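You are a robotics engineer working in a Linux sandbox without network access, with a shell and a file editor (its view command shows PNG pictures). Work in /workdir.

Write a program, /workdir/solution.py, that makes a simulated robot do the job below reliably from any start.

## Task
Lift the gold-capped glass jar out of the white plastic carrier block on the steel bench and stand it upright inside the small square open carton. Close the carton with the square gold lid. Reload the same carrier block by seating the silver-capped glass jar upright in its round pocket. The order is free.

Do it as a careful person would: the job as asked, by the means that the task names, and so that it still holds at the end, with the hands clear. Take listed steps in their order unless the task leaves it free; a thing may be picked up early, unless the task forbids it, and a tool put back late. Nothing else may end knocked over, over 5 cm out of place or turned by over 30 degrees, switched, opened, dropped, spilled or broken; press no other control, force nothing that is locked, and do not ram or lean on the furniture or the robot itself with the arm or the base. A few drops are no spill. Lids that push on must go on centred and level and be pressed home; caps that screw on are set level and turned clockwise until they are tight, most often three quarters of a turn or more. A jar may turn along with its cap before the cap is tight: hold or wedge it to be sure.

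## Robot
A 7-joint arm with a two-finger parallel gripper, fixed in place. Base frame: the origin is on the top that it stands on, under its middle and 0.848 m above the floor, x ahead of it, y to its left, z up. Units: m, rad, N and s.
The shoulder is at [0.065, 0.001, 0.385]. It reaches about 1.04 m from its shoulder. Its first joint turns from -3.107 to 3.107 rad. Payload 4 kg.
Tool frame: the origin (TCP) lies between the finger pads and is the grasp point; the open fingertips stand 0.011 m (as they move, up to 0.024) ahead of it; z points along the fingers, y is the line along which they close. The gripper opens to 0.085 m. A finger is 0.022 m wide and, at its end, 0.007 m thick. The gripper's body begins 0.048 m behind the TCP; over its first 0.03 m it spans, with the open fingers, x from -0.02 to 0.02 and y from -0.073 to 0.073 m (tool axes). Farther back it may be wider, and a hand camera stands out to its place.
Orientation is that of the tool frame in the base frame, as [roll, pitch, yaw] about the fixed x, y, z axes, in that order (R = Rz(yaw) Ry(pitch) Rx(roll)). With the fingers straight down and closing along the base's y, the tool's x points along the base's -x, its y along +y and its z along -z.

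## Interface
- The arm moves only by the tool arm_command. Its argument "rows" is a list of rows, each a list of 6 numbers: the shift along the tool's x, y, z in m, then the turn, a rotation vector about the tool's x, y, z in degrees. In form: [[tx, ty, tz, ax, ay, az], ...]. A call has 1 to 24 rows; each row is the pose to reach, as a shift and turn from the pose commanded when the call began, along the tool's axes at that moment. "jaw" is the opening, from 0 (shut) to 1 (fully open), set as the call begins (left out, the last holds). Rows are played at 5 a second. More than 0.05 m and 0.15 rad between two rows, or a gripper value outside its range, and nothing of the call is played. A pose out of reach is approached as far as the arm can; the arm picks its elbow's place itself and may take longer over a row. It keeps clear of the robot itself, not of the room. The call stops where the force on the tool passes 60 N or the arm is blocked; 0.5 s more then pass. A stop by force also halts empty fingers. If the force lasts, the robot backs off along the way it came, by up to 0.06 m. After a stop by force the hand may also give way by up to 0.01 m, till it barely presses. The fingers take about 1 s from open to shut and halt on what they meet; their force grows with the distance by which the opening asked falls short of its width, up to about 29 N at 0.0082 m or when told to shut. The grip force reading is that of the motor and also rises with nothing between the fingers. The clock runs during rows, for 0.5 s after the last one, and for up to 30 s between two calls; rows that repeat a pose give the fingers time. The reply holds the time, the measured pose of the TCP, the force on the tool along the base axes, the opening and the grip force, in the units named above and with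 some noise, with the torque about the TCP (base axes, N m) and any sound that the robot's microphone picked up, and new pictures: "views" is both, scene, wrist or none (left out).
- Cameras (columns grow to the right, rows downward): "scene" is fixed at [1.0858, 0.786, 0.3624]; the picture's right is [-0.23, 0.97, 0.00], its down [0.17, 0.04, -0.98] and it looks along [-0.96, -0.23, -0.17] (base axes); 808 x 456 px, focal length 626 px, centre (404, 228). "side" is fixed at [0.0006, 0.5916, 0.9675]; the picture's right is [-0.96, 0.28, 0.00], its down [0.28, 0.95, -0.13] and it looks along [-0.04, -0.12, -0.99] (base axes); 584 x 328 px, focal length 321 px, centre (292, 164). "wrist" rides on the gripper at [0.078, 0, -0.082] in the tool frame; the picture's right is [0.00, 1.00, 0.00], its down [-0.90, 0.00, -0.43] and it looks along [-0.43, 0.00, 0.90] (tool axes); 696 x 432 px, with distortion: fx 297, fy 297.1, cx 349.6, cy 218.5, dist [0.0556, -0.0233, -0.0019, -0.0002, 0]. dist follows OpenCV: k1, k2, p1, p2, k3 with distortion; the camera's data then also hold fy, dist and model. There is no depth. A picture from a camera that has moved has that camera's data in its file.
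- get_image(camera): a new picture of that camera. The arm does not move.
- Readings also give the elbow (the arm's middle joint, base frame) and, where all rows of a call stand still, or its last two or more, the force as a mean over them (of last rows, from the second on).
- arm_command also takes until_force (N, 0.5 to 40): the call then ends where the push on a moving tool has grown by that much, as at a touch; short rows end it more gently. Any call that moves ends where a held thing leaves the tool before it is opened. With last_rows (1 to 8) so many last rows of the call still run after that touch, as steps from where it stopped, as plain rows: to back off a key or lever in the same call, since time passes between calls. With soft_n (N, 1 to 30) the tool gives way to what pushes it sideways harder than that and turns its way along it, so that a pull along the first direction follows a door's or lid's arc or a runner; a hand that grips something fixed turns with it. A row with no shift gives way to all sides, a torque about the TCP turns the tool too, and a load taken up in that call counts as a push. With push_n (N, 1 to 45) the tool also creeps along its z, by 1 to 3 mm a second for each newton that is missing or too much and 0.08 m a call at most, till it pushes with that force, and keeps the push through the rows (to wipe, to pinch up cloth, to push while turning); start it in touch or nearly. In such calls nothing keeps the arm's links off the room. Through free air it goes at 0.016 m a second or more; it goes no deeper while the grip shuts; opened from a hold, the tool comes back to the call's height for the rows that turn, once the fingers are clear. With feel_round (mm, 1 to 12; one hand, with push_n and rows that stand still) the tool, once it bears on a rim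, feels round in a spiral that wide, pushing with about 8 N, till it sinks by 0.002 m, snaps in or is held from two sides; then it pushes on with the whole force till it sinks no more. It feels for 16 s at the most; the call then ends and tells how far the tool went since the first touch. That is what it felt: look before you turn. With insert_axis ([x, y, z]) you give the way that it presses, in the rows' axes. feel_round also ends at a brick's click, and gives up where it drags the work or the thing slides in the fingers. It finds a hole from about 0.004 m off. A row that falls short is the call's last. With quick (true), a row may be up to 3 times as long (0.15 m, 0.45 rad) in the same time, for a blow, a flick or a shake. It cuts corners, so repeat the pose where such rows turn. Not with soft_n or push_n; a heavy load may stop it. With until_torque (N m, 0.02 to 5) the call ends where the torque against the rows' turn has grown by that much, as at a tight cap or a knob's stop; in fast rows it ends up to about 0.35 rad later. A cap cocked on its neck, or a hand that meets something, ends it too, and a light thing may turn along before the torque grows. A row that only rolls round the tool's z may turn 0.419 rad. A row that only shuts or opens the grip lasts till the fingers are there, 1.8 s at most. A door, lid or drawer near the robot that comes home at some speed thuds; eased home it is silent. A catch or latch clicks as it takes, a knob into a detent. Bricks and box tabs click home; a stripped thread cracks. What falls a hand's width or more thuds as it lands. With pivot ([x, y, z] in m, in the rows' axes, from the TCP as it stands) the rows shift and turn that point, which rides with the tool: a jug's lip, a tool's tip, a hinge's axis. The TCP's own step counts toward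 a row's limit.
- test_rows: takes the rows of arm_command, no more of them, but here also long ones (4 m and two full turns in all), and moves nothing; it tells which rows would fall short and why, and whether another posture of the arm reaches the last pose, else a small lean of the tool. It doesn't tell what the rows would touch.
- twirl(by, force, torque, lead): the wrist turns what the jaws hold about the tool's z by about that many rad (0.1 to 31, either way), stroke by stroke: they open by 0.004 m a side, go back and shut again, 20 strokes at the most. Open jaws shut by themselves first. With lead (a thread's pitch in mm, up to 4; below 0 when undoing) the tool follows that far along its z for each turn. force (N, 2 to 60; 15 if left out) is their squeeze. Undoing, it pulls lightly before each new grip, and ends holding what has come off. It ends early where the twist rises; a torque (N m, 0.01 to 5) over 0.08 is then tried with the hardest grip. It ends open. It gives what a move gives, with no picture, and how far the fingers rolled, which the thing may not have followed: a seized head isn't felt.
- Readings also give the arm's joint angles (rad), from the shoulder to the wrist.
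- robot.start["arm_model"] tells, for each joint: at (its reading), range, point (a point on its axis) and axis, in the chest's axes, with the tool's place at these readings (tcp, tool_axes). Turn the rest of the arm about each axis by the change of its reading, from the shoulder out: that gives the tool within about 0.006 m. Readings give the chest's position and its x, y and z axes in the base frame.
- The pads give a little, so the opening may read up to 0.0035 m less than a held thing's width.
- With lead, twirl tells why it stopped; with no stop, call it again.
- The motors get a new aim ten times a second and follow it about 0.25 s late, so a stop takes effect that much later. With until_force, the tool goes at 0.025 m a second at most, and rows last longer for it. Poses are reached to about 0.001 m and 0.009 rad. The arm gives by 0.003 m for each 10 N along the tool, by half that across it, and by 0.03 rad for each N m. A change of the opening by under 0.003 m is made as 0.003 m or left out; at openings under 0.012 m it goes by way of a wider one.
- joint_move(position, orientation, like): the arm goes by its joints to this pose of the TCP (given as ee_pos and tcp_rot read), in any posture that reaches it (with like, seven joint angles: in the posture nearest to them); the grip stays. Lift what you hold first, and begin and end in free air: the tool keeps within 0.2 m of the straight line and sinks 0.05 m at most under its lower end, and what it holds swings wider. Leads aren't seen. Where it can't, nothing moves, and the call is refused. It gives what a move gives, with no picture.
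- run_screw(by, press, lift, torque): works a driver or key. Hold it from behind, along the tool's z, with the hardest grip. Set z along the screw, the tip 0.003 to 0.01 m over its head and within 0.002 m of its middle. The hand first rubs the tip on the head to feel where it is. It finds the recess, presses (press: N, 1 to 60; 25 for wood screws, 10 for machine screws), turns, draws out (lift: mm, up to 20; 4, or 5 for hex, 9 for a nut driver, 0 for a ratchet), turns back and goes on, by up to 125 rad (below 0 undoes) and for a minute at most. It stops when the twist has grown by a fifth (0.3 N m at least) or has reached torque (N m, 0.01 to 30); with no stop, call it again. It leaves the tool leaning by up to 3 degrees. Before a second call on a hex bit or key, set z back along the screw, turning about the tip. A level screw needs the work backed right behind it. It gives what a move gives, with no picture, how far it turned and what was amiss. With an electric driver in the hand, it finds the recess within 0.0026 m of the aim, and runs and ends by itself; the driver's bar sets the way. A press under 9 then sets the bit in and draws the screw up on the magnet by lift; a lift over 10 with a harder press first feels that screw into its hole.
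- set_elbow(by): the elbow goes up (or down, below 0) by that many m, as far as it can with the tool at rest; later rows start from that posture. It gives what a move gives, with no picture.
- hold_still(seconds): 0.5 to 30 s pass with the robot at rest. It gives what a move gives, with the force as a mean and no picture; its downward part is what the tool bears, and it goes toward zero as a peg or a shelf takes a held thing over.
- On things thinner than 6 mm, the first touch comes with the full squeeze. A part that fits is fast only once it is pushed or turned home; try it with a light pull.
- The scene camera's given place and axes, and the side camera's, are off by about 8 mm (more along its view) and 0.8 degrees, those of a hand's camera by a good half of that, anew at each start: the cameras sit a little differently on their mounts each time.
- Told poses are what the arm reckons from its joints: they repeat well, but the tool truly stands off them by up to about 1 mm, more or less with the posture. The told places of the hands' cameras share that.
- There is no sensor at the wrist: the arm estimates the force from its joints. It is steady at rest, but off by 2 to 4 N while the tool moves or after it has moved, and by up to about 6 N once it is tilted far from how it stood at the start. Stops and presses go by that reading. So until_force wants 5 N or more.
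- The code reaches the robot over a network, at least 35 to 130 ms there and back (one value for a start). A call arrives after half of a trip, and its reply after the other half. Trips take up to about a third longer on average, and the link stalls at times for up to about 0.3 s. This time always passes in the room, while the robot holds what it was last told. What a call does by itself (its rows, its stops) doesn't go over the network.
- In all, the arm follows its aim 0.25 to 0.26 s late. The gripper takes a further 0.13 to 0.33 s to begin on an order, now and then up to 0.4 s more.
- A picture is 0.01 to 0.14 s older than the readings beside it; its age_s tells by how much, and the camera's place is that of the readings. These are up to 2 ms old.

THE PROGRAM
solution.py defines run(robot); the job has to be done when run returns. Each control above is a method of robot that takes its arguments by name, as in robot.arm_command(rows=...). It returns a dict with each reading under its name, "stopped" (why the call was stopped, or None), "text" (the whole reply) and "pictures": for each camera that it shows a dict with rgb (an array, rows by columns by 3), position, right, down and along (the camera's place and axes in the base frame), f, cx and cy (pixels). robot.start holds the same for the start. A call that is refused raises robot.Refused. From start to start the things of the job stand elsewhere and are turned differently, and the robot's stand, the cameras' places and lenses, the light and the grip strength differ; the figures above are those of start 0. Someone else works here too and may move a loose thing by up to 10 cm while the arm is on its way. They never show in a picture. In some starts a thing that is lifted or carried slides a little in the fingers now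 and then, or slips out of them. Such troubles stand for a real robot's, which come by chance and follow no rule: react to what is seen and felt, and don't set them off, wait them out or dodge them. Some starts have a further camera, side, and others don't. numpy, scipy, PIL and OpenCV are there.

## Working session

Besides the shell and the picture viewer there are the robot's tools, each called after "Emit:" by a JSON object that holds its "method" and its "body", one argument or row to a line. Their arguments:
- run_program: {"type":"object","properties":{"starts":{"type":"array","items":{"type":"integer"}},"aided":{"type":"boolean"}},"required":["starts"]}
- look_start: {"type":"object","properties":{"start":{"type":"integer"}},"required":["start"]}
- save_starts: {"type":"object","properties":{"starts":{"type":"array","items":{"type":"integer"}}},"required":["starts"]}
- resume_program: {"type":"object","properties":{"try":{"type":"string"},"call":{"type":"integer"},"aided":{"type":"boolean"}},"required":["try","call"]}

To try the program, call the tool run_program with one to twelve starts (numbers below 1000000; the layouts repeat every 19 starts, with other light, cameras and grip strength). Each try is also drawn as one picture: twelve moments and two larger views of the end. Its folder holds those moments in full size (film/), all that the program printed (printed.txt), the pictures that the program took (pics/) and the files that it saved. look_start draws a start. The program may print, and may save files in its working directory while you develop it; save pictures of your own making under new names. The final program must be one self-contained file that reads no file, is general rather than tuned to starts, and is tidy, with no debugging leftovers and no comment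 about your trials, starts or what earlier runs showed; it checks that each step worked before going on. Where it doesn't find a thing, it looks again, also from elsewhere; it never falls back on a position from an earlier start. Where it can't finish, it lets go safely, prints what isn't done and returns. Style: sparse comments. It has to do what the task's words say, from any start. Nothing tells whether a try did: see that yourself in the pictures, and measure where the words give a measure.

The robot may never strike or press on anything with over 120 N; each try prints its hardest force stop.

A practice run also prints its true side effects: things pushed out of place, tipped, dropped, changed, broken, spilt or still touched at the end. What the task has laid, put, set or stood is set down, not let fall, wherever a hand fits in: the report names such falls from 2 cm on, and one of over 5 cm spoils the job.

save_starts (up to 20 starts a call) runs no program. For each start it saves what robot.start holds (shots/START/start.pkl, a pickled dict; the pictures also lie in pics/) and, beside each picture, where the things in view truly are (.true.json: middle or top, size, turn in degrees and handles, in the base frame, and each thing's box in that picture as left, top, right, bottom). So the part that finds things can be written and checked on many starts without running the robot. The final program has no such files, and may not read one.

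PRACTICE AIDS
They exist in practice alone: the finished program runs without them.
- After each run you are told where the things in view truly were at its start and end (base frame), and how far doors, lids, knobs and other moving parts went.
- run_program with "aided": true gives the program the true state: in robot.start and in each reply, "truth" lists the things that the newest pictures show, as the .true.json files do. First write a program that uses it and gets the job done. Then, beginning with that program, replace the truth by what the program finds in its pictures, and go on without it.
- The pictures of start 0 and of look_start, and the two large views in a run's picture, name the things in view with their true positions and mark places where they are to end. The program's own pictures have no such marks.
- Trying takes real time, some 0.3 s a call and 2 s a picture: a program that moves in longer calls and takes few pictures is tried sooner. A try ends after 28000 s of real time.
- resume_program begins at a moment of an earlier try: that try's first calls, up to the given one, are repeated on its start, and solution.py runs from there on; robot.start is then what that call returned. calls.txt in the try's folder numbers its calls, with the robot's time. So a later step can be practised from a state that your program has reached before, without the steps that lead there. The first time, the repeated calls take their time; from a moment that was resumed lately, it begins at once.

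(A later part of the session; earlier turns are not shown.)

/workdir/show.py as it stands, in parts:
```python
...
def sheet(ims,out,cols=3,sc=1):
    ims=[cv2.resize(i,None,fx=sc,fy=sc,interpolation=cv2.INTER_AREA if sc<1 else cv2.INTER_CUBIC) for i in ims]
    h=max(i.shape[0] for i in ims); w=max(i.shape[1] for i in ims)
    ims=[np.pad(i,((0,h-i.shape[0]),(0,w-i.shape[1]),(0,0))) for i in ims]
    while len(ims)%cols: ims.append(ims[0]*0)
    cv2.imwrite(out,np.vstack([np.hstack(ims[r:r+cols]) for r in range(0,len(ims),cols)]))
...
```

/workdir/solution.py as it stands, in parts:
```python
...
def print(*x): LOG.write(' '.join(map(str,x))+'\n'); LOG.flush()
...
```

```bash
cd /workdir && cat show.py pr.sh; ls runs; ls runs/011_start0; cat runs/011_start0/log.txt | cut -c1-260
```

```text
import sys, pickle, numpy as np, cv2
def sheet(ims,out,cols=3,sc=1):
    ims=[cv2.resize(i,None,fx=sc,fy=sc,interpolation=cv2.INTER_AREA if sc<1 else cv2.INTER_CUBIC) for i in ims]
    h=max(i.shape[0] for i in ims); w=max(i.shape[1] for i in ims)
    ims=[np.pad(i,((0,h-i.shape[0]),(0,w-i.shape[1]),(0,0))) for i in ims]
    while len(ims)%cols: ims.append(ims[0]*0)
    cv2.imwrite(out,np.vstack([np.hstack(ims[r:r+cols]) for r in range(0,len(ims),cols)]))
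if __name__=='__main__':
    L=pickle.load(open(sys.argv[1]+'/log.pkl','rb')); ims=[]
    for tag,r in L[1:]:
        for c,p in r['pictures'].items():
            im=p['rgb'][:,:,::-1].copy(); cv2.putText(im,tag,(5,20),0,.7,(0,255,255),2); ims.append(im)
    sheet(ims,'tmp/s.png',int(sys.argv[2]) if len(sys.argv)>2 else 3,float(sys.argv[3]) if len(sys.argv)>3 else 1)
sed -e 's/ q \[.*\] t / t /' -e 's/: the force on the tool.*got//' $1/printed.txt | cut -c1-${2:-200}
002_start0
003_start0
004_start0
005_start1
006_start1
007_start1
007_start7
008_start10
008_start11
008_start13
008_start29
008_start30
008_start32
008_start48
008_start51
008_start67
009_start1
010_start1
011_start0
011_start2
011_start4
011_start6
011_start7
011_start8
calls.txt
film
film.png
log.pkl
log.txt
pics
printed.txt
solution.py
move [-0.2209  0.4031  0.45  ] 180 0 err [0.1 0.3 0.7] [ 1.5915  2.0009 -0.0016] F [1.3, 1.3, -1.1] w 0.0851 0.1 None q [1.689, 0.592, -0.97, 1.136, 0.478, 1.632, 0.606] t 1.2 
move [0.1504 0.6336 0.44  ] 82 25 err [-0.288 -0.085 -0.3  ] [1.8536 1.1947 2.583 ] F [1.1, -0.5, -1.6] w 0.0851 0.1 None q [1.141, 0.538, -0.517, 1.189, 0.346, 1.049, -0.216] t 5.3 
move [0.1214 0.604  0.27  ] 126 20 err [-0.2905 -0.2846  0.3   ] [ 1.7896  0.8275 -0.5421] F [1.4, 0.6, 0.0] w 0.0851 0.0 None q [0.915, 0.806, -0.791, 1.405, 0.405, 0.86, 0.52] t 7.8 
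move [0.0482 0.5707 0.25  ] 46 35 err [-0.5939  0.2132  0.6   ] [ 2.074  -3.8068  0.9448] F [1.4, -0.5, -0.9] w 0.0851 0.1 None q [1.761, 0.627, -0.159, 1.745, 1.038, 0.747, -1.857] t 12.8 
PLAN 0.10471975511965977 [10.     94.0042 93.3845]
move [0.0482 0.5707 0.25  ] 46 35 err [-0.4939  0.2132  0.7   ] [ 2.074  -3.8068  0.9448] F [1.3, -0.5, -1.0] w 0.0851 0.1 None q [1.761, 0.627, -0.159, 1.745, 1.038, 0.747, -1.857] t 13.9 
move [0.0284 0.4512 0.2005] 94 10 err [ 0.2857 -0.5249  0.0922] [ 2.5694 -1.3942 -1.9608] F [1.1, 0.8, -1.0] w 0.0851 0.0 None q [1.141, 0.632, -0.723, 1.953, 0.752, 0.637, -0.689] t 16.2 
move [0.0284 0.4512 0.2005] 94 10 err [ 0.1857 -0.2249  0.1922] [ 0.5711 -1.5336 -5.9593] F [0.9, 0.8, -0.9] w 0.0851 0.1 None q [1.141, 0.632, -0.723, 1.951, 0.75, 0.639, -0.691] t 17.6 
move [0.0251 0.4988 0.1455] 94 10 err [ 0.2168 -0.4112 -0.2078] [ 0.5711 -1.5336 -5.9593] F [1.5, -0.5, 0.3] w 0.0851 0.0 None q [1.244, 0.794, -0.609, 1.833, 0.838, 0.59, -0.73] t 19.4 
move [0.0251 0.4988 0.1205] 94 10 err [ 0.3168 -0.3112  0.0922] [-2.4152 -1.7446  2.0431] F [1.2, -0.5, -0.1] w 0.0851 0.1 None q [1.276, 0.834, -0.559, 1.843, 0.881, 0.532, -0.763] t 21.1 
jaw 0 0.0557 28.0 [0.9, -0.6, -0.2] None
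move [0.0251 0.4988 0.1615] 94 10 err [ 0.0168 -0.4112  0.0922] [ 0.5772 -1.5313  2.0407] F [1.4, 0.6, -3.0] w 0.0557 28.8 None q [1.215, 0.775, -0.66, 1.822, 0.82, 0.639, -0.703] t 25.3 
   truth gold-capped cream jar [0.025 0.5   0.123] -90.0 0
move [0.0199 0.6774 0.1615] 93 10 err [-0.3398 -0.1815 -0.0078] [ 3.3701  1.7668 -1.588 ] F [1.1, 0.0, -2.0] w 0.0557 28.4 None q [1.351, 1.084, -0.675, 1.084, 0.717, 1.005, -0.401] t 27.4 
move [0.0199 0.6774 0.1275] 93 10 err [-0.1398 -0.0815 -0.2078] [ 1.3751  1.6495 -3.5896] F [1.1, 0.1, -2.2] w 0.0557 28.4 None q [1.349, 1.133, -0.67, 1.101, 0.757, 0.951, -0.428] t 29.0 
   truth gold-capped cream jar [0.02  0.679 0.089] -91.0 0
move [0.0161 0.7428 0.1245] 93 10 err [-0.3704 -0.6104 -0.2078] [ 1.3751  1.6495 -3.5896] F [0.1, -0.1, -1.5] w 0.0557 28.5 None q [1.449, 1.286, -0.677, 0.693, 0.717, 1.134, -0.264] t 31.2 
   truth gold-capped cream jar [0.016 0.744 0.086] -91.0 0
move [0.0161 0.7428 0.1165] 93 10 err [0.0296 0.1896 0.0922] [-4.5492  0.1168  7.2025] F [1.3, -0.2, -1.0] w 0.0557 28.6 None q [1.454, 1.304, -0.675, 0.668, 0.717, 1.143, -0.246] t 32.6 
move [0.0161 0.7428 0.0765] 93 10 err [ 0.5296 -0.1104  0.0922] [-4.549   0.1213  5.2025] F [0.1, -0.3, -1.4] w 0.0557 28.8 None q [1.456, 1.354, -0.654, 0.681, 0.724, 1.079, -0.253] t 36.0 
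   truth gold-capped cream jar [0.017 0.744 0.038] -90.0 0
jaw 0.068 0.0683 0.0 [0.4, -0.4, -0.7] None
move [0.0161 0.7428 0.0965] 93 10 err [ 0.3296 -0.5104 -0.7078] [-6.5453 -0.0083  7.2021] F [0.8, 0.9, -0.3] w 0.068 0.1 None q [1.456, 1.328, -0.658, 0.677, 0.712, 1.108, -0.248] t 38.2 
move [0.018  0.7101 0.1315] 93 10 err [0.5949 0.404  0.2922] [-3.5015 -0.6181  5.0627] F [1.0, 0.4, -0.4] w 0.0851 0.1 None q [1.393, 1.203, -0.684, 0.899, 0.738, 1.059, -0.335] t 39.9 
PLAN 0.0 [ 0.     74.4759 94.0042]
move [0.018  0.7101 0.17  ] 93 10 err [0.4949 0.904  0.8   ] [-1.5053 -0.4949  5.0623] F [0.5, 0.3, -0.7] w 0.0851 0.0 None q [1.396, 1.154, -0.696, 0.871, 0.712, 1.126, -0.314] t 41.1 
move [0.2013 0.5087 0.17  ] 74 0 err [0.5847 1.3648 0.2   ] [-3.8466 -2.6666  4.1559] F [2.0, 1.1, -0.6] w 0.0851 0.0 None q [0.923, 0.892, -0.681, 1.497, 0.634, 0.984, -0.48] t 43.9 
move [0.2013 0.5087 0.1329] 74 0 err [1.7847 1.0648 1.3   ] [-3.8466 -2.6666  4.1559] F [0.6, -0.1, -1.0] w 0.0851 0.0 None q [0.939, 0.942, -0.642, 1.52, 0.667, 0.909, -0.501] t 46.1 
move [0.21   0.54   0.0779] 74 0 err [1.5 1.1 0.8] [-3.8466 -2.6666  4.1559] F [0.0, 0.2, -0.7] w 0.0851 0.1 None q [0.99, 1.079, -0.592, 1.4, 0.696, 0.88, -0.485] t 47.9 
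move [0.21   0.54   0.0529] 74 0 err [1.2 1.  0.7] [-3.8466 -2.6666  4.1559] F [-0.1, 0.2, 0.1] w 0.0851 0.1 None q [1.002, 1.119, -0.567, 1.398, 0.712, 0.838, -0.496] t 49.7 
jaw 0 0.056 28.6 [0.2, 0.4, 0.5] None
move [0.21   0.54   0.1559] 74 0 err [1.3 1.4 1.2] [-0.9544 -3.4636  4.1505] F [0.8, 0.5, -1.0] w 0.0451 0.0 stopped in row 9: the held thing left the tool; the commanded pose is now the measured one q [0.96, 0.962, -0.66, 1.375, 0.635, 1.019, -0.442] t 54.0 
LOST time_s: 54.0
ee_pos: [0.2113, 0.5414, 0.1571]
tcp_rot: [3.138, 0.0, 1.304]
force: [0.8, 0.5, -1.0]
mean force: [0.82, 0.3, -0.58]
moment: [-0.02, 0.21, -0.08]
width: 0.0451
gripper_force: 0.0
joint angles: [0.96, 0.962, -0.66, 1.375, 0.635, 1.019, -0.442]
elbow: [0.262, 0.2771, 0.6278]
joints allow a turn about the tool's z of: [3.665, -3.84]
chest position: [0.0, -0.0002, 0.385]
chest axes: [[1.0, 0.0, 0.0], [0.0, 1.0, 0.0], [0.0, 0.0, 1.0]]
stopped in row 9: the held thing left the tool; the commanded pose is now the measured one
   truth silver-capped cream jar [0.336 0.467 0.03 ] -102.0 176
   truth silver-capped cream jar [0.341 0.462 0.028] -95.0 180
move [0.21   0.54   0.2559] 74 0 err [0.9 1.2 1.3] [-4.8106 -2.401   4.1577] F [0.9, 0.8, -1.2] w 0.0851 0.0 None q [0.949, 0.836, -0.709, 1.269, 0.541, 1.229, -0.368] t 58.9 
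```

```bash
cd /workdir && grep -n "LOST" -B4 -A22 runs/011_start2/log.txt | cut -c1-250; echo; cat runs/011_start7/log.txt | cut -c1-170 | tail -42; python3 show.py runs/011_start0 4 0.6
```

```text
30-move [0.21   0.54   0.0779] 74 0 err [ 1.1 -0.1  0.1] [ 0.9658 -3.9968  0.1469] F [-0.9, -1.0, -1.0] w 0.0851 0.1 None q [0.984, 1.079, -0.597, 1.41, 0.709, 0.871, -0.497] t 45.2 
31-move [0.21   0.54   0.0529] 74 0 err [0.2 0.2 0. ] [-0.9613 -3.4617  0.1505] F [0.1, -1.1, -0.4] w 0.0851 0.0 None q [0.998, 1.119, -0.572, 1.408, 0.724, 0.831, -0.51] t 46.9 
32-jaw 0 0.056 38.4 [0.0, -1.0, 0.0] None
33-move [0.21   0.54   0.1559] 74 0 err [  0.5  -0.5 -30.5] [-1.2289 -4.4252  0.1505] F [-0.7, 1.6, -1.9] w 0.0395 1.4 stopped in row 5: the held thing left the tool; the commanded pose is now the measured one q [0.965, 1.007, -0.646, 1.401, 0.679, 0
34:LOST time_s: 50.5
35-ee_pos: [0.2105, 0.5395, 0.1254]
36-tcp_rot: [3.137, 0.0, 1.3]
37-force: [-0.7, 1.6, -1.9]
38-moment: [-0.33, -0.23, 0.02]
39-width: 0.0395
40-gripper_force: 1.4
41-joint angles: [0.965, 1.007, -0.646, 1.401, 0.679, 0.958, -0.48]
42-elbow: [0.2671, 0.2871, 0.613]
43-joints allow a turn about the tool's z of: [3.665, -3.84]
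44-chest position: [0.0, -0.0, 0.3848]
45-chest axes: [[1.0, 0.0, 0.0], [0.0, 1.0, 0.0], [0.0, 0.0, 1.0]]
46-stopped in row 5: the held thing left the tool; the commanded pose is now the measured one
47-   truth silver-capped cream jar [0.223 0.537 0.021] -98.0 0
48-move [0.21   0.54   0.2254] 74 0 err [-0.6 -0.5  0.3] [ 1.555  -9.3496  0.1333] F [0.1, -1.0, -0.5] w 0.0851 0.0 None q [0.948, 0.866, -0.703, 1.328, 0.579, 1.15, -0.408] t 55.2 

move [0.025  0.45   0.1139] 94 0 err [-0.3  0.4  1.1] [ 0.0458 -0.5909 -0.4178] F [0.4, -1.5, 1.7] w 0.056 25.8 None q [1.178, 0.913, -0.747, 1.819, 0.874, 0.777, -0.752]
   truth silver-capped cream jar [0.025 0.45  0.083] -69.0 0
jaw 0.068 0.068 0.1 [-0.6, -1.1, 0.7] None
move [0.025  0.45   0.1339] 94 0 err [-0.4 -0.1  0.1] [ 2.0398 -0.4362 -0.4184] F [0.1, 1.3, -1.4] w 0.068 0.1 None q [1.162, 0.88, -0.775, 1.813, 0.838, 0.812, -0.724] t
move [0.027  0.4245 0.1849] 94 0 err [-0.2803  0.4604 -0.1   ] [-0.1232  1.5879 -0.4178] F [0.5, 0.4, -1.3] w 0.0852 0.1 None q [1.084, 0.77, -0.878, 1.864, 0.764, 0.883,
PLAN 0.1862848499704501 [  5.  57. 106.]
move [0.027  0.4245 0.1849] 94 0 err [-0.2803  0.3604 -0.2   ] [-0.1232  1.5879 -0.4178] F [0.5, 0.4, -1.3] w 0.0852 0.1 None q [1.084, 0.771, -0.878, 1.864, 0.764, 0.883
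move [0.1248 0.6808 0.17  ] 57 5 err [-0.514   0.8634 -0.6   ] [-1.3861  7.5411  1.6351] F [1.1, -0.2, -1.5] w 0.0852 0.0 None q [1.278, 1.145, -0.642, 0.853, 0.661, 1.22
move [0.1248 0.6808 0.0979] 57 5 err [-0.914   0.2634 -0.6054] [0.2819 6.4529 4.6406] F [1.3, -1.1, -0.4] w 0.0852 0.0 None q [1.272, 1.237, -0.632, 0.899, 0.714, 1.105, 
move [0.1469 0.7149 0.0429] 57 5 err [-0.8159  0.5295 -1.0054] [-0.2534  5.6164  2.5551] F [0.1, 1.5, -0.7] w 0.0852 0.0 None q [1.312, 1.41, -0.614, 0.632, 0.705, 1.148,
move [0.1469 0.7149 0.0179] 57 5 err [-1.4159  0.3295 -1.1054] [0.2851 6.4527 3.6406] F [1.4, 0.8, 0.5] w 0.0852 0.1 None q [1.318, 1.449, -0.604, 0.62, 0.707, 1.119, -0.
jaw 0.0795 0.08 0.0 [1.4, 0.8, 0.9] None
jaw 0.0756 0.0768 1.4 [1.4, 0.8, 0.9] None
move [0.1469 0.7149 0.1419] 57 5 err [-1.0159  0.3295 -0.9054] [-1.3937  7.5397  3.6351] F [0.5, 0.6, -1.1] w 0.0768 1.0 None q [1.309, 1.279, -0.651, 0.613, 0.682, 1.299
   truth carton lid [0.147 0.716 0.131] 57.0 0
move [0.059  0.5191 0.1419] 106 5 err [-0.5467  0.1364  0.1946] [0.3958 4.8762 4.3552] F [0.0, -0.1, -0.3] w 0.0768 1.0 None q [1.073, 0.949, -0.833, 1.656, 0.881, 0.848,
move [0.059  0.5191 0.0869] 106 5 err [-0.9467  0.5364  0.1946] [0.131  5.833  0.4433] F [0.7, 0.7, 0.0] w 0.0764 0.4 None q [1.119, 1.028, -0.742, 1.672, 0.956, 0.74, -0
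   truth carton lid [0.056 0.526 0.039] -87.0 91
   truth jar carton [0.04  0.586 0.027] -74.0 0
move [0.058  0.5231 0.0869] 106 5 err [-0.5467 -0.2636 -0.6054] [-0.6934  1.4517  0.0896] F [0.2, -0.3, 0.5] w 0.0772 0.3 None q [1.127, 1.033, -0.738, 1.66, 0.956, 0.747
   truth carton lid [0.056 0.528 0.039] -15.0 90
move [0.04   0.5859 0.0839] 106 5 err [-0.7425 -0.0516 -0.3054] [-0.6934  1.4517  0.0896] F [-0.2, -0.7, 1.4] w 0.0764 0.7 None q [1.21, 1.126, -0.756, 1.407, 0.897, 0.87
   truth gold-capped cream jar [0.032 0.607 0.024] -94.0 0
   truth carton lid [0.046 0.559 0.041] -76.0 123
   truth jar carton [0.032 0.609 0.027] -73.0 0
move [0.05   0.5461 0.0869] 106 5 err [-0.5467  0.0364 -0.2054] [-0.1443 -0.4635 -0.0845] F [0.1, 0.1, 0.2] w 0.0764 0.7 None q [1.154, 1.068, -0.756, 1.571, 0.941, 0.801
   truth carton lid [0.054 0.531 0.039] -75.0 103
move [0.032  0.6089 0.0839] 106 5 err [-0.6425 -0.2516 -0.8054] [-0.6934  1.4517  0.0896] F [-0.9, -0.7, -0.7] w 0.076 0.1 None q [1.241, 1.164, -0.768, 1.306, 0.887, 0.9
   truth gold-capped cream jar [0.032 0.609 0.024] -94.0 0
   truth carton lid [0.045 0.555 0.036] -74.0 127
   truth jar carton [0.031 0.611 0.027] -74.0 0
move [0.049  0.5481 0.0869] 106 5 err [-0.8467 -0.1636 -0.2054] [-0.6934  1.4517  0.0896] F [0.0, 0.1, -0.7] w 0.0764 0.4 None q [1.155, 1.073, -0.763, 1.562, 0.944, 0.80
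   truth carton lid [0.052 0.536 0.039] -74.0 109
move [0.031  0.6109 0.0839] 106 5 err [-0.6425  0.0484 -0.6054] [-0.6934  1.4517  0.0896] F [-0.2, -0.1, -1.5] w 0.076 0.1 None q [1.243, 1.169, -0.773, 1.295, 0.89, 0.93
   truth gold-capped cream jar [0.031 0.611 0.024] -94.0 0
   truth carton lid [0.044 0.55  0.033] -74.0 134
   truth jar carton [0.03  0.613 0.027] -74.0 0
move [0.031  0.6109 0.0759] 106 5 err [ 0.0575 -0.2516  0.4946] [-0.1443 -0.4635 -0.0845] F [0.8, 0.2, -1.2] w 0.076 0.1 None q [1.244, 1.178, -0.766, 1.297, 0.895, 0.92,
move [0.031  0.6109 0.0599] 106 5 err [-0.4425 -0.3516  0.4946] [-0.6934  1.4517  0.0896] F [1.0, -1.7, -0.8] w 0.076 0.1 None q [1.251, 1.203, -0.749, 1.295, 0.906, 0.89
jaw 0.085 0.0852 0.1 [1.1, -1.7, -0.7] None
move [0.031  0.6109 0.0799] 106 5 err [ 0.3575 -0.2516  0.9946] [-0.1443 -0.4635 -0.0845] F [2.4, -0.3, -0.1] w 0.0852 0.0 None q [1.246, 1.169, -0.763, 1.297, 0.885, 0.9
move [0.04   0.5795 0.1299] 106 5 err [ 0.2554 -0.0576  0.3946] [-0.6949  1.451   2.0896] F [-0.6, -1.2, 0.8] w 0.0852 0.0 None q [1.176, 1.054, -0.815, 1.422, 0.864, 0.9
```

View /workdir/tmp/s.png

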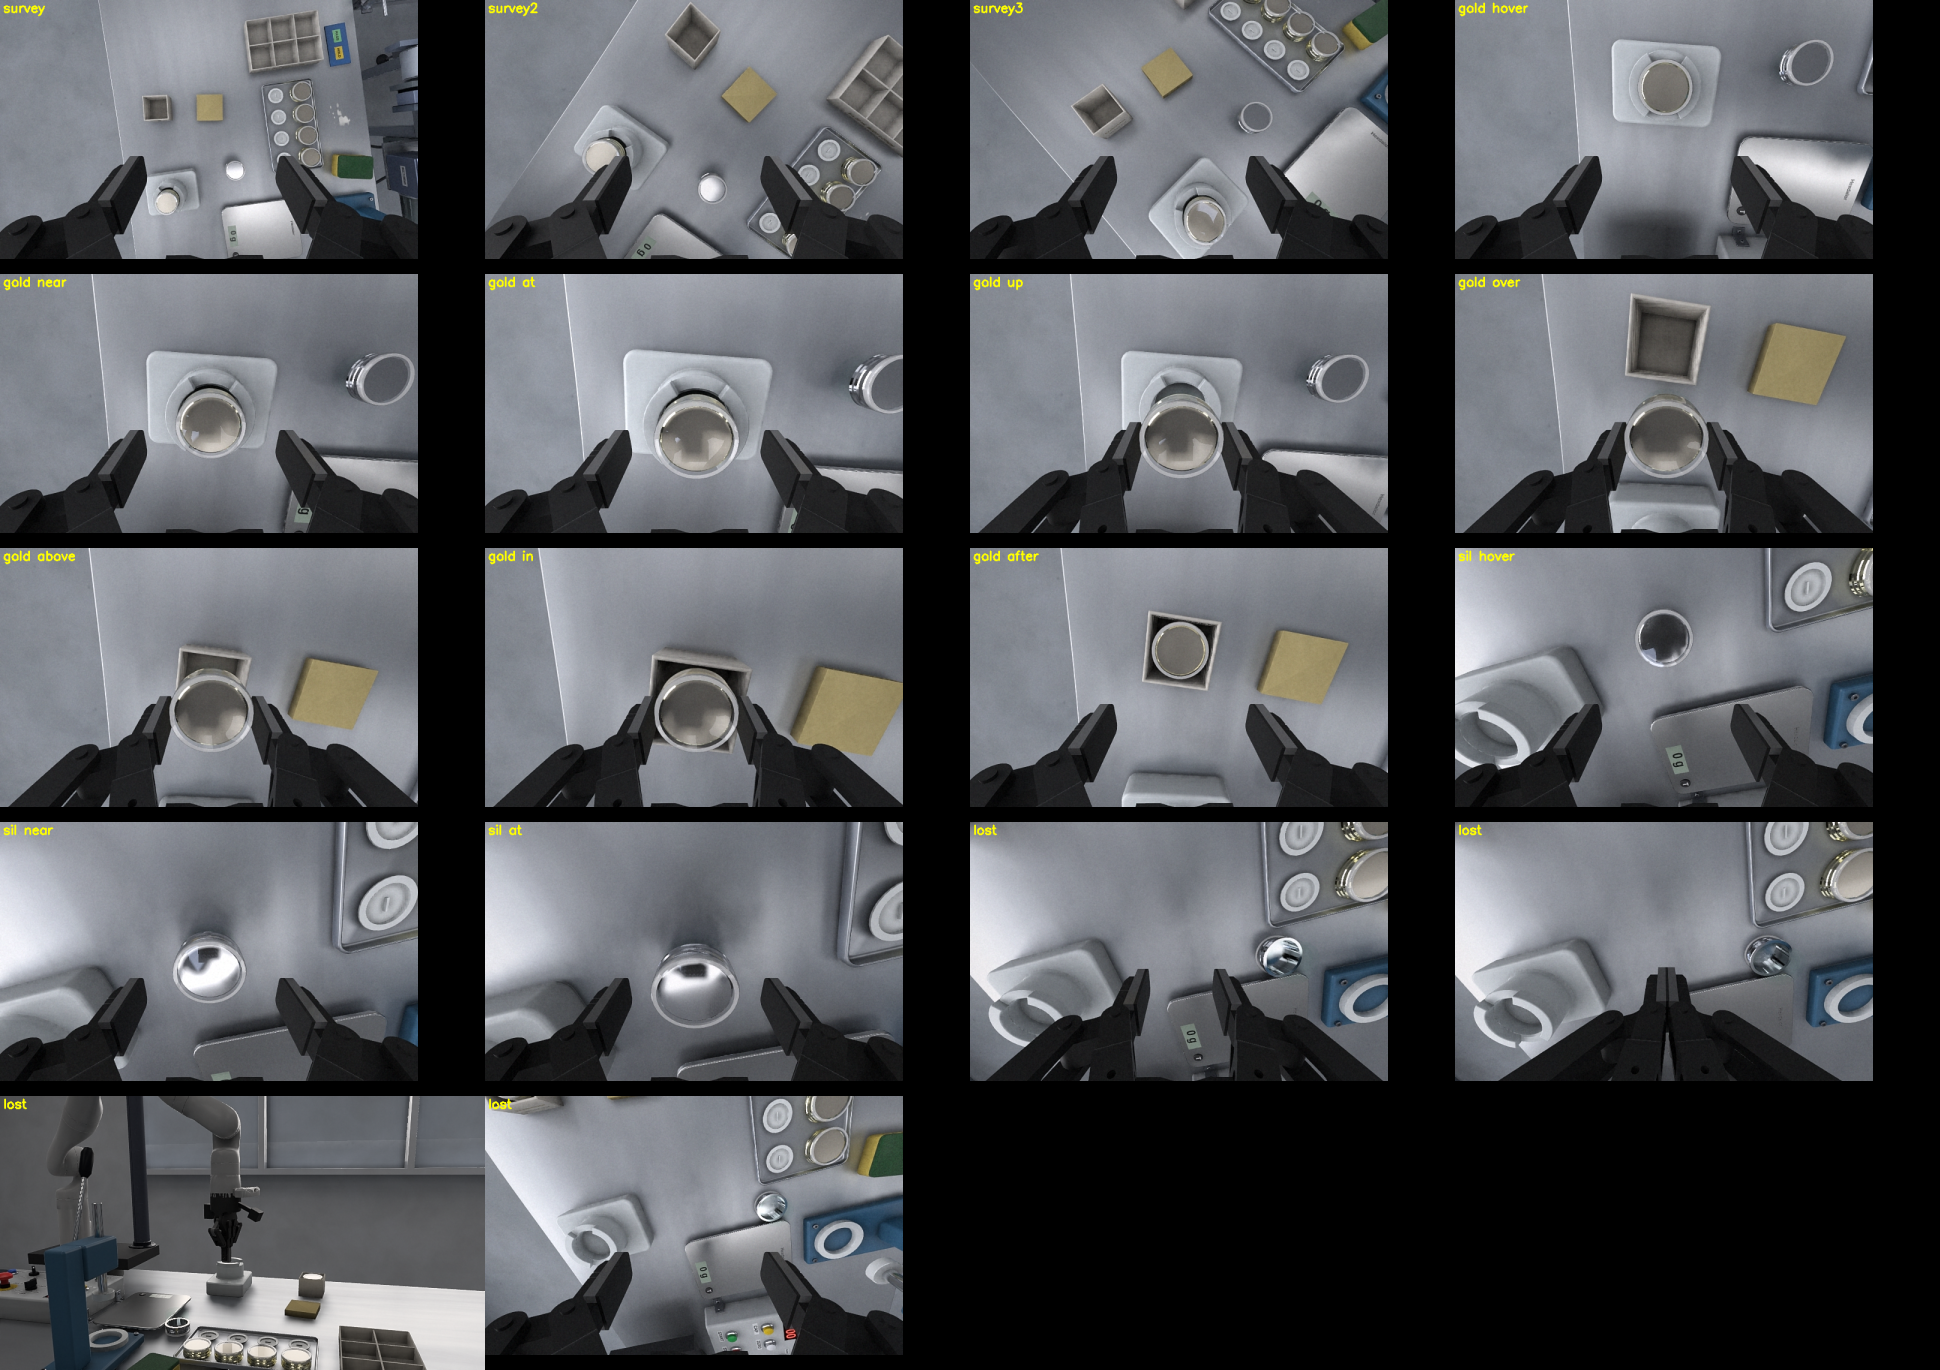

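```bash
cd /workdir && python3 - <<'E'
import pickle,cv2,numpy as np
from show import sheet
L=pickle.load(open('runs/011_start7/log.pkl','rb')); ims=[]
for tag,r in L[1:]:
    if tag.startswith('lid'):
        im=r['pictures']['wrist']['rgb'][:,:,::-1].copy(); cv2.putText(im,tag,(5,20),0,.7,(0,255,255),2); ims.append(im)
sheet(ims[:9],'tmp/s.png',3,.8)
for s in (4,6,8):
    L=pickle.load(open(f'runs/011_start{s}/log.pkl','rb'))
    for tag,r in L[1:]:
        for t in r.get('truth',[]):
            if (tag.startswith('lid') and t['name']=='carton lid') or (tag.startswith('gold') and t['name'].startswith('gold')) or (tag.startswith('sil') and t['name'].startswith('silver')):
                if tag.split()[1] in('at','up','over','above','in'): print(s,tag,np.round(np.array(t.get('centre',t.get('top')))-r['ee_pos'],4),t['yaw'],t.get('tilt'),r['width'],r['gripper_force'])
E
```

```text
4 gold at [ 0.0017 -0.0001 -0.0382] 180.0 0 0.0851 0.0
4 gold up [ 0.0018  0.0007 -0.0389] -180.0 1 0.0554 27.4
4 gold over [ 0.0022  0.0009 -0.0391] -175.0 1 0.0554 28.4
4 gold above [ 0.0014  0.0008 -0.0395] -175.0 1 0.0554 28.2
4 gold in [ 0.002   0.0011 -0.0386] -175.0 1 0.0554 27.2
4 sil at [-0.0005  0.     -0.0315] 180.0 0 0.0851 0.1
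4 sil up [-0.0007  0.0009 -0.0327] -180.0 0 0.0561 27.9
4 sil over [-0.0005  0.0004 -0.0331] -161.0 0 0.0561 27.4
4 sil above [-0.0002  0.0003 -0.0325] -161.0 0 0.0561 27.3
4 sil in [-0.0007  0.0003 -0.0325] -161.0 0 0.0561 27.4
4 lid at [ 0.0026 -0.0008 -0.0118] 80.0 0 0.0848 0.1
4 lid up [ 0.0025 -0.0003 -0.012 ] 80.0 0 0.0769 1.9
4 lid over [ 0.0017  0.0023 -0.0118] 136.0 0 0.0769 1.7
4 lid above [ 0.0014  0.0015 -0.0119] 136.0 0 0.0769 1.6
4 lid in [ 0.0017  0.0014 -0.0113] 136.0 0 0.0769 1.7
6 gold at [-0.0003  0.0018 -0.0378] -90.0 0 0.0853 0.0
6 gold up [ 0.0005  0.0021 -0.0391] -90.0 0 0.0555 34.2
6 gold over [ 0.0001  0.0023 -0.0391] -95.0 0 0.0555 34.5
6 gold above [ 0.0009  0.0032 -0.0389] -95.0 0 0.0555 34.5
6 gold in [ 0.0011  0.0022 -0.0388] -95.0 0 0.0555 35.3
6 sil at [ 0.0003  0.0004 -0.0329] -90.0 0 0.0853 0.1
6 sil up [ 0.0006  0.0012 -0.0339] -90.0 0 0.056 34.3
6 sil over [ 0.0001  0.0011 -0.0334] -71.0 0 0.056 34.0
6 sil above [ 0.0003  0.001  -0.034 ] -71.0 0 0.056 34.2
6 sil in [ 0.      0.0006 -0.0334] -71.0 0 0.056 34.2
6 lid at [ 0.0027  0.0012 -0.0128] -133.0 0 0.0848 0.1
6 lid up [ 0.0027  0.0021 -0.0132] -133.0 0 0.0765 2.4
6 lid over [-0.0005  0.0024 -0.0132] -86.0 0 0.0765 1.7
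6 lid above [-0.0005  0.0021 -0.0136] -86.0 0 0.0765 2.2
6 lid in [-0.0003  0.0018 -0.0131] -86.0 0 0.0768 3.6
8 sil at [ 0.0002  0.0006 -0.0338] -90.0 0 0.0852 0.1
8 sil up [-0.0002  0.0005 -0.0348] -90.0 0 0.056 34.7
8 sil over [-0.0011  0.0009 -0.0346] -72.0 0 0.056 34.0
8 sil above [-0.0001  0.0003 -0.0351] -72.0 0 0.056 34.1
8 sil in [-0.0004  0.0009 -0.0344] -72.0 0 0.056 34.2
8 lid at [-0.0014  0.0031 -0.0112] 22.0 0 0.0848 0.0
8 lid up [-0.0017  0.0028 -0.012 ] 22.0 0 0.0768 2.0
8 lid over [ 0.0012  0.0029 -0.0127] -27.0 0 0.0764 1.9
8 lid above [ 0.001   0.0025 -0.0129] -27.0 0 0.0764 2.1
8 lid in [ 0.0013  0.0029 -0.0124] -27.0 0 0.0768 2.7
```

View /workdir/tmp/s.png

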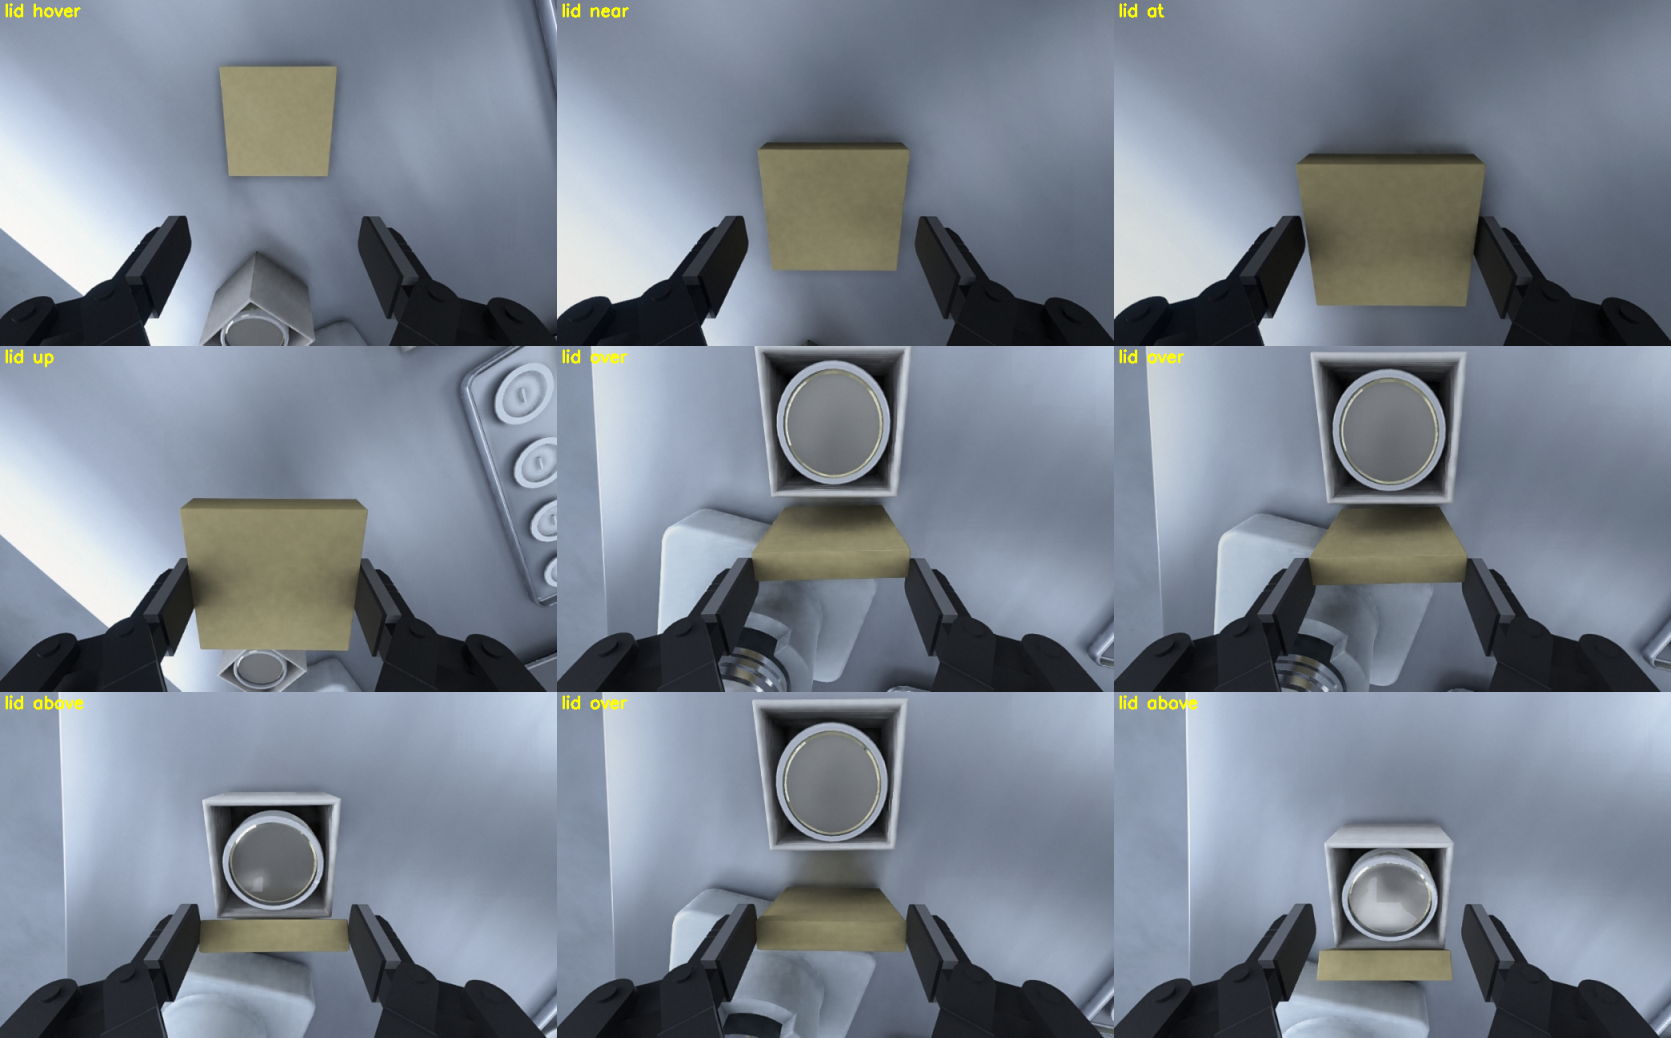

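```bash
cd /workdir
python3 - <<'E'
import pickle,cv2,numpy as np
from show import sheet
L=pickle.load(open('runs/011_start4/log.pkl','rb'))
print([t for t,_ in L])
r=L[1][1]; p=r['pictures']['wrist']; print({k:v for k,v in p.items() if k!='rgb'}); print([k for k in r]); print(r['truth'])
ims=[]
for s in (4,6):
  L=pickle.load(open(f'runs/011_start{s}/log.pkl','rb'))
  for tag,r in L[1:]:
    if tag in('gold hover','gold over','sil over','sil after'):
        im=r['pictures']['wrist']['rgb'][:,:,::-1][0:260,220:480].copy(); ims.append(im)
sheet(ims,'tmp/s.png',4,1.9)
E
```

```text
['start', 'survey', 'survey2', 'survey3', 'gold hover', 'gold near', 'gold at', 'gold up', 'gold over', 'gold above', 'gold in', 'gold after', 'sil hover', 'sil near', 'sil at', 'sil up', 'sil over', 'sil above', 'sil in', 'sil after', 'lid hover', 'lid near', 'lid at', 'lid up', 'lid over', 'lid above', 'lid in', 'lid after']
{'position': array([ 0.7263, -0.1035,  0.5483]), 'right': array([-1.565e-01, -9.877e-01,  5.000e-04]), 'down': array([-0.9877,  0.1565,  0.0084]), 'along': array([-8.4e-03,  8.0e-04, -1.0e+00]), 'f': 297.0, 'cx': 349.6, 'cy': 218.5, 'fy': 297.1, 'dist': array([ 0.0556, -0.0233, -0.0019, -0.0002,  0.    ]), 'model': 'radial', 'age_s': 0.033}
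['stopped', 'text', 'time_s', 'ee_pos', 'tcp_rot', 'force', 'mean force', 'moment', 'width', 'gripper_force', 'joint angles', 'elbow', "joints allow a turn about the tool's z of", 'chest position', 'chest axes', 'truth', 'pictures', 'taken']
[{'name': 'gold-capped cream jar', 'centre': [0.55, -0.025, 0.083], 'size': [0.054, 0.054, 0.041], 'yaw': 180.0, 'tilt': 0, 'foot_top_z': [0.062, 0.103]}, {'name': 'gift box', 'top': [0.833, 0.026, 0.003], 'size': [0.062, 0.062], 'yaw': 46.0}, {'name': 'carton lid', 'centre': [0.969, -0.142, 0.008], 'size': [0.077, 0.077, 0.016], 'yaw': 80.0, 'tilt': 0, 'foot_top_z': [0.0, 0.016]}, {'name': 'jar carton', 'centre': [0.833, 0.026, 0.027], 'size': [0.068, 0.068, 0.054], 'yaw': 46.0, 'tilt': 0, 'foot_top_z': [0.0, 0.054]}, {'name': 'silver-capped cream jar', 'centre': [0.59, -0.21, 0.021], 'size': [0.054, 0.054, 0.041], 'yaw': 180.0, 'tilt': 0, 'foot_top_z': [0.0, 0.041]}, {'name': 'puck', 'top': [0.55, -0.025, 0.062], 'size': [0.057, 0.057], 'yaw': 180.0}, {'name': 'jar cap', 'centre': [0.55, -0.025, 0.1], 'size': [0.056, 0.056, 0.021], 'yaw': 180.0, 'tilt': 0, 'foot_top_z': [0.09, 0.111]}, {'name': 'jar cap', 'centre': [0.59, -0.21, 0.038], 'size': [0.056, 0.056, 0.021], 'yaw': 180.0, 'tilt': 0, 'foot_top_z': [0.028, 0.049]}, {'name': 'jar puck', 'centre': [0.55, -0.025, 0.044], 'size': [0.111, 0.147, 0.089], 'yaw': 180.0, 'tilt': 0, 'foot_top_z': [0.0, 0.089]}]
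```

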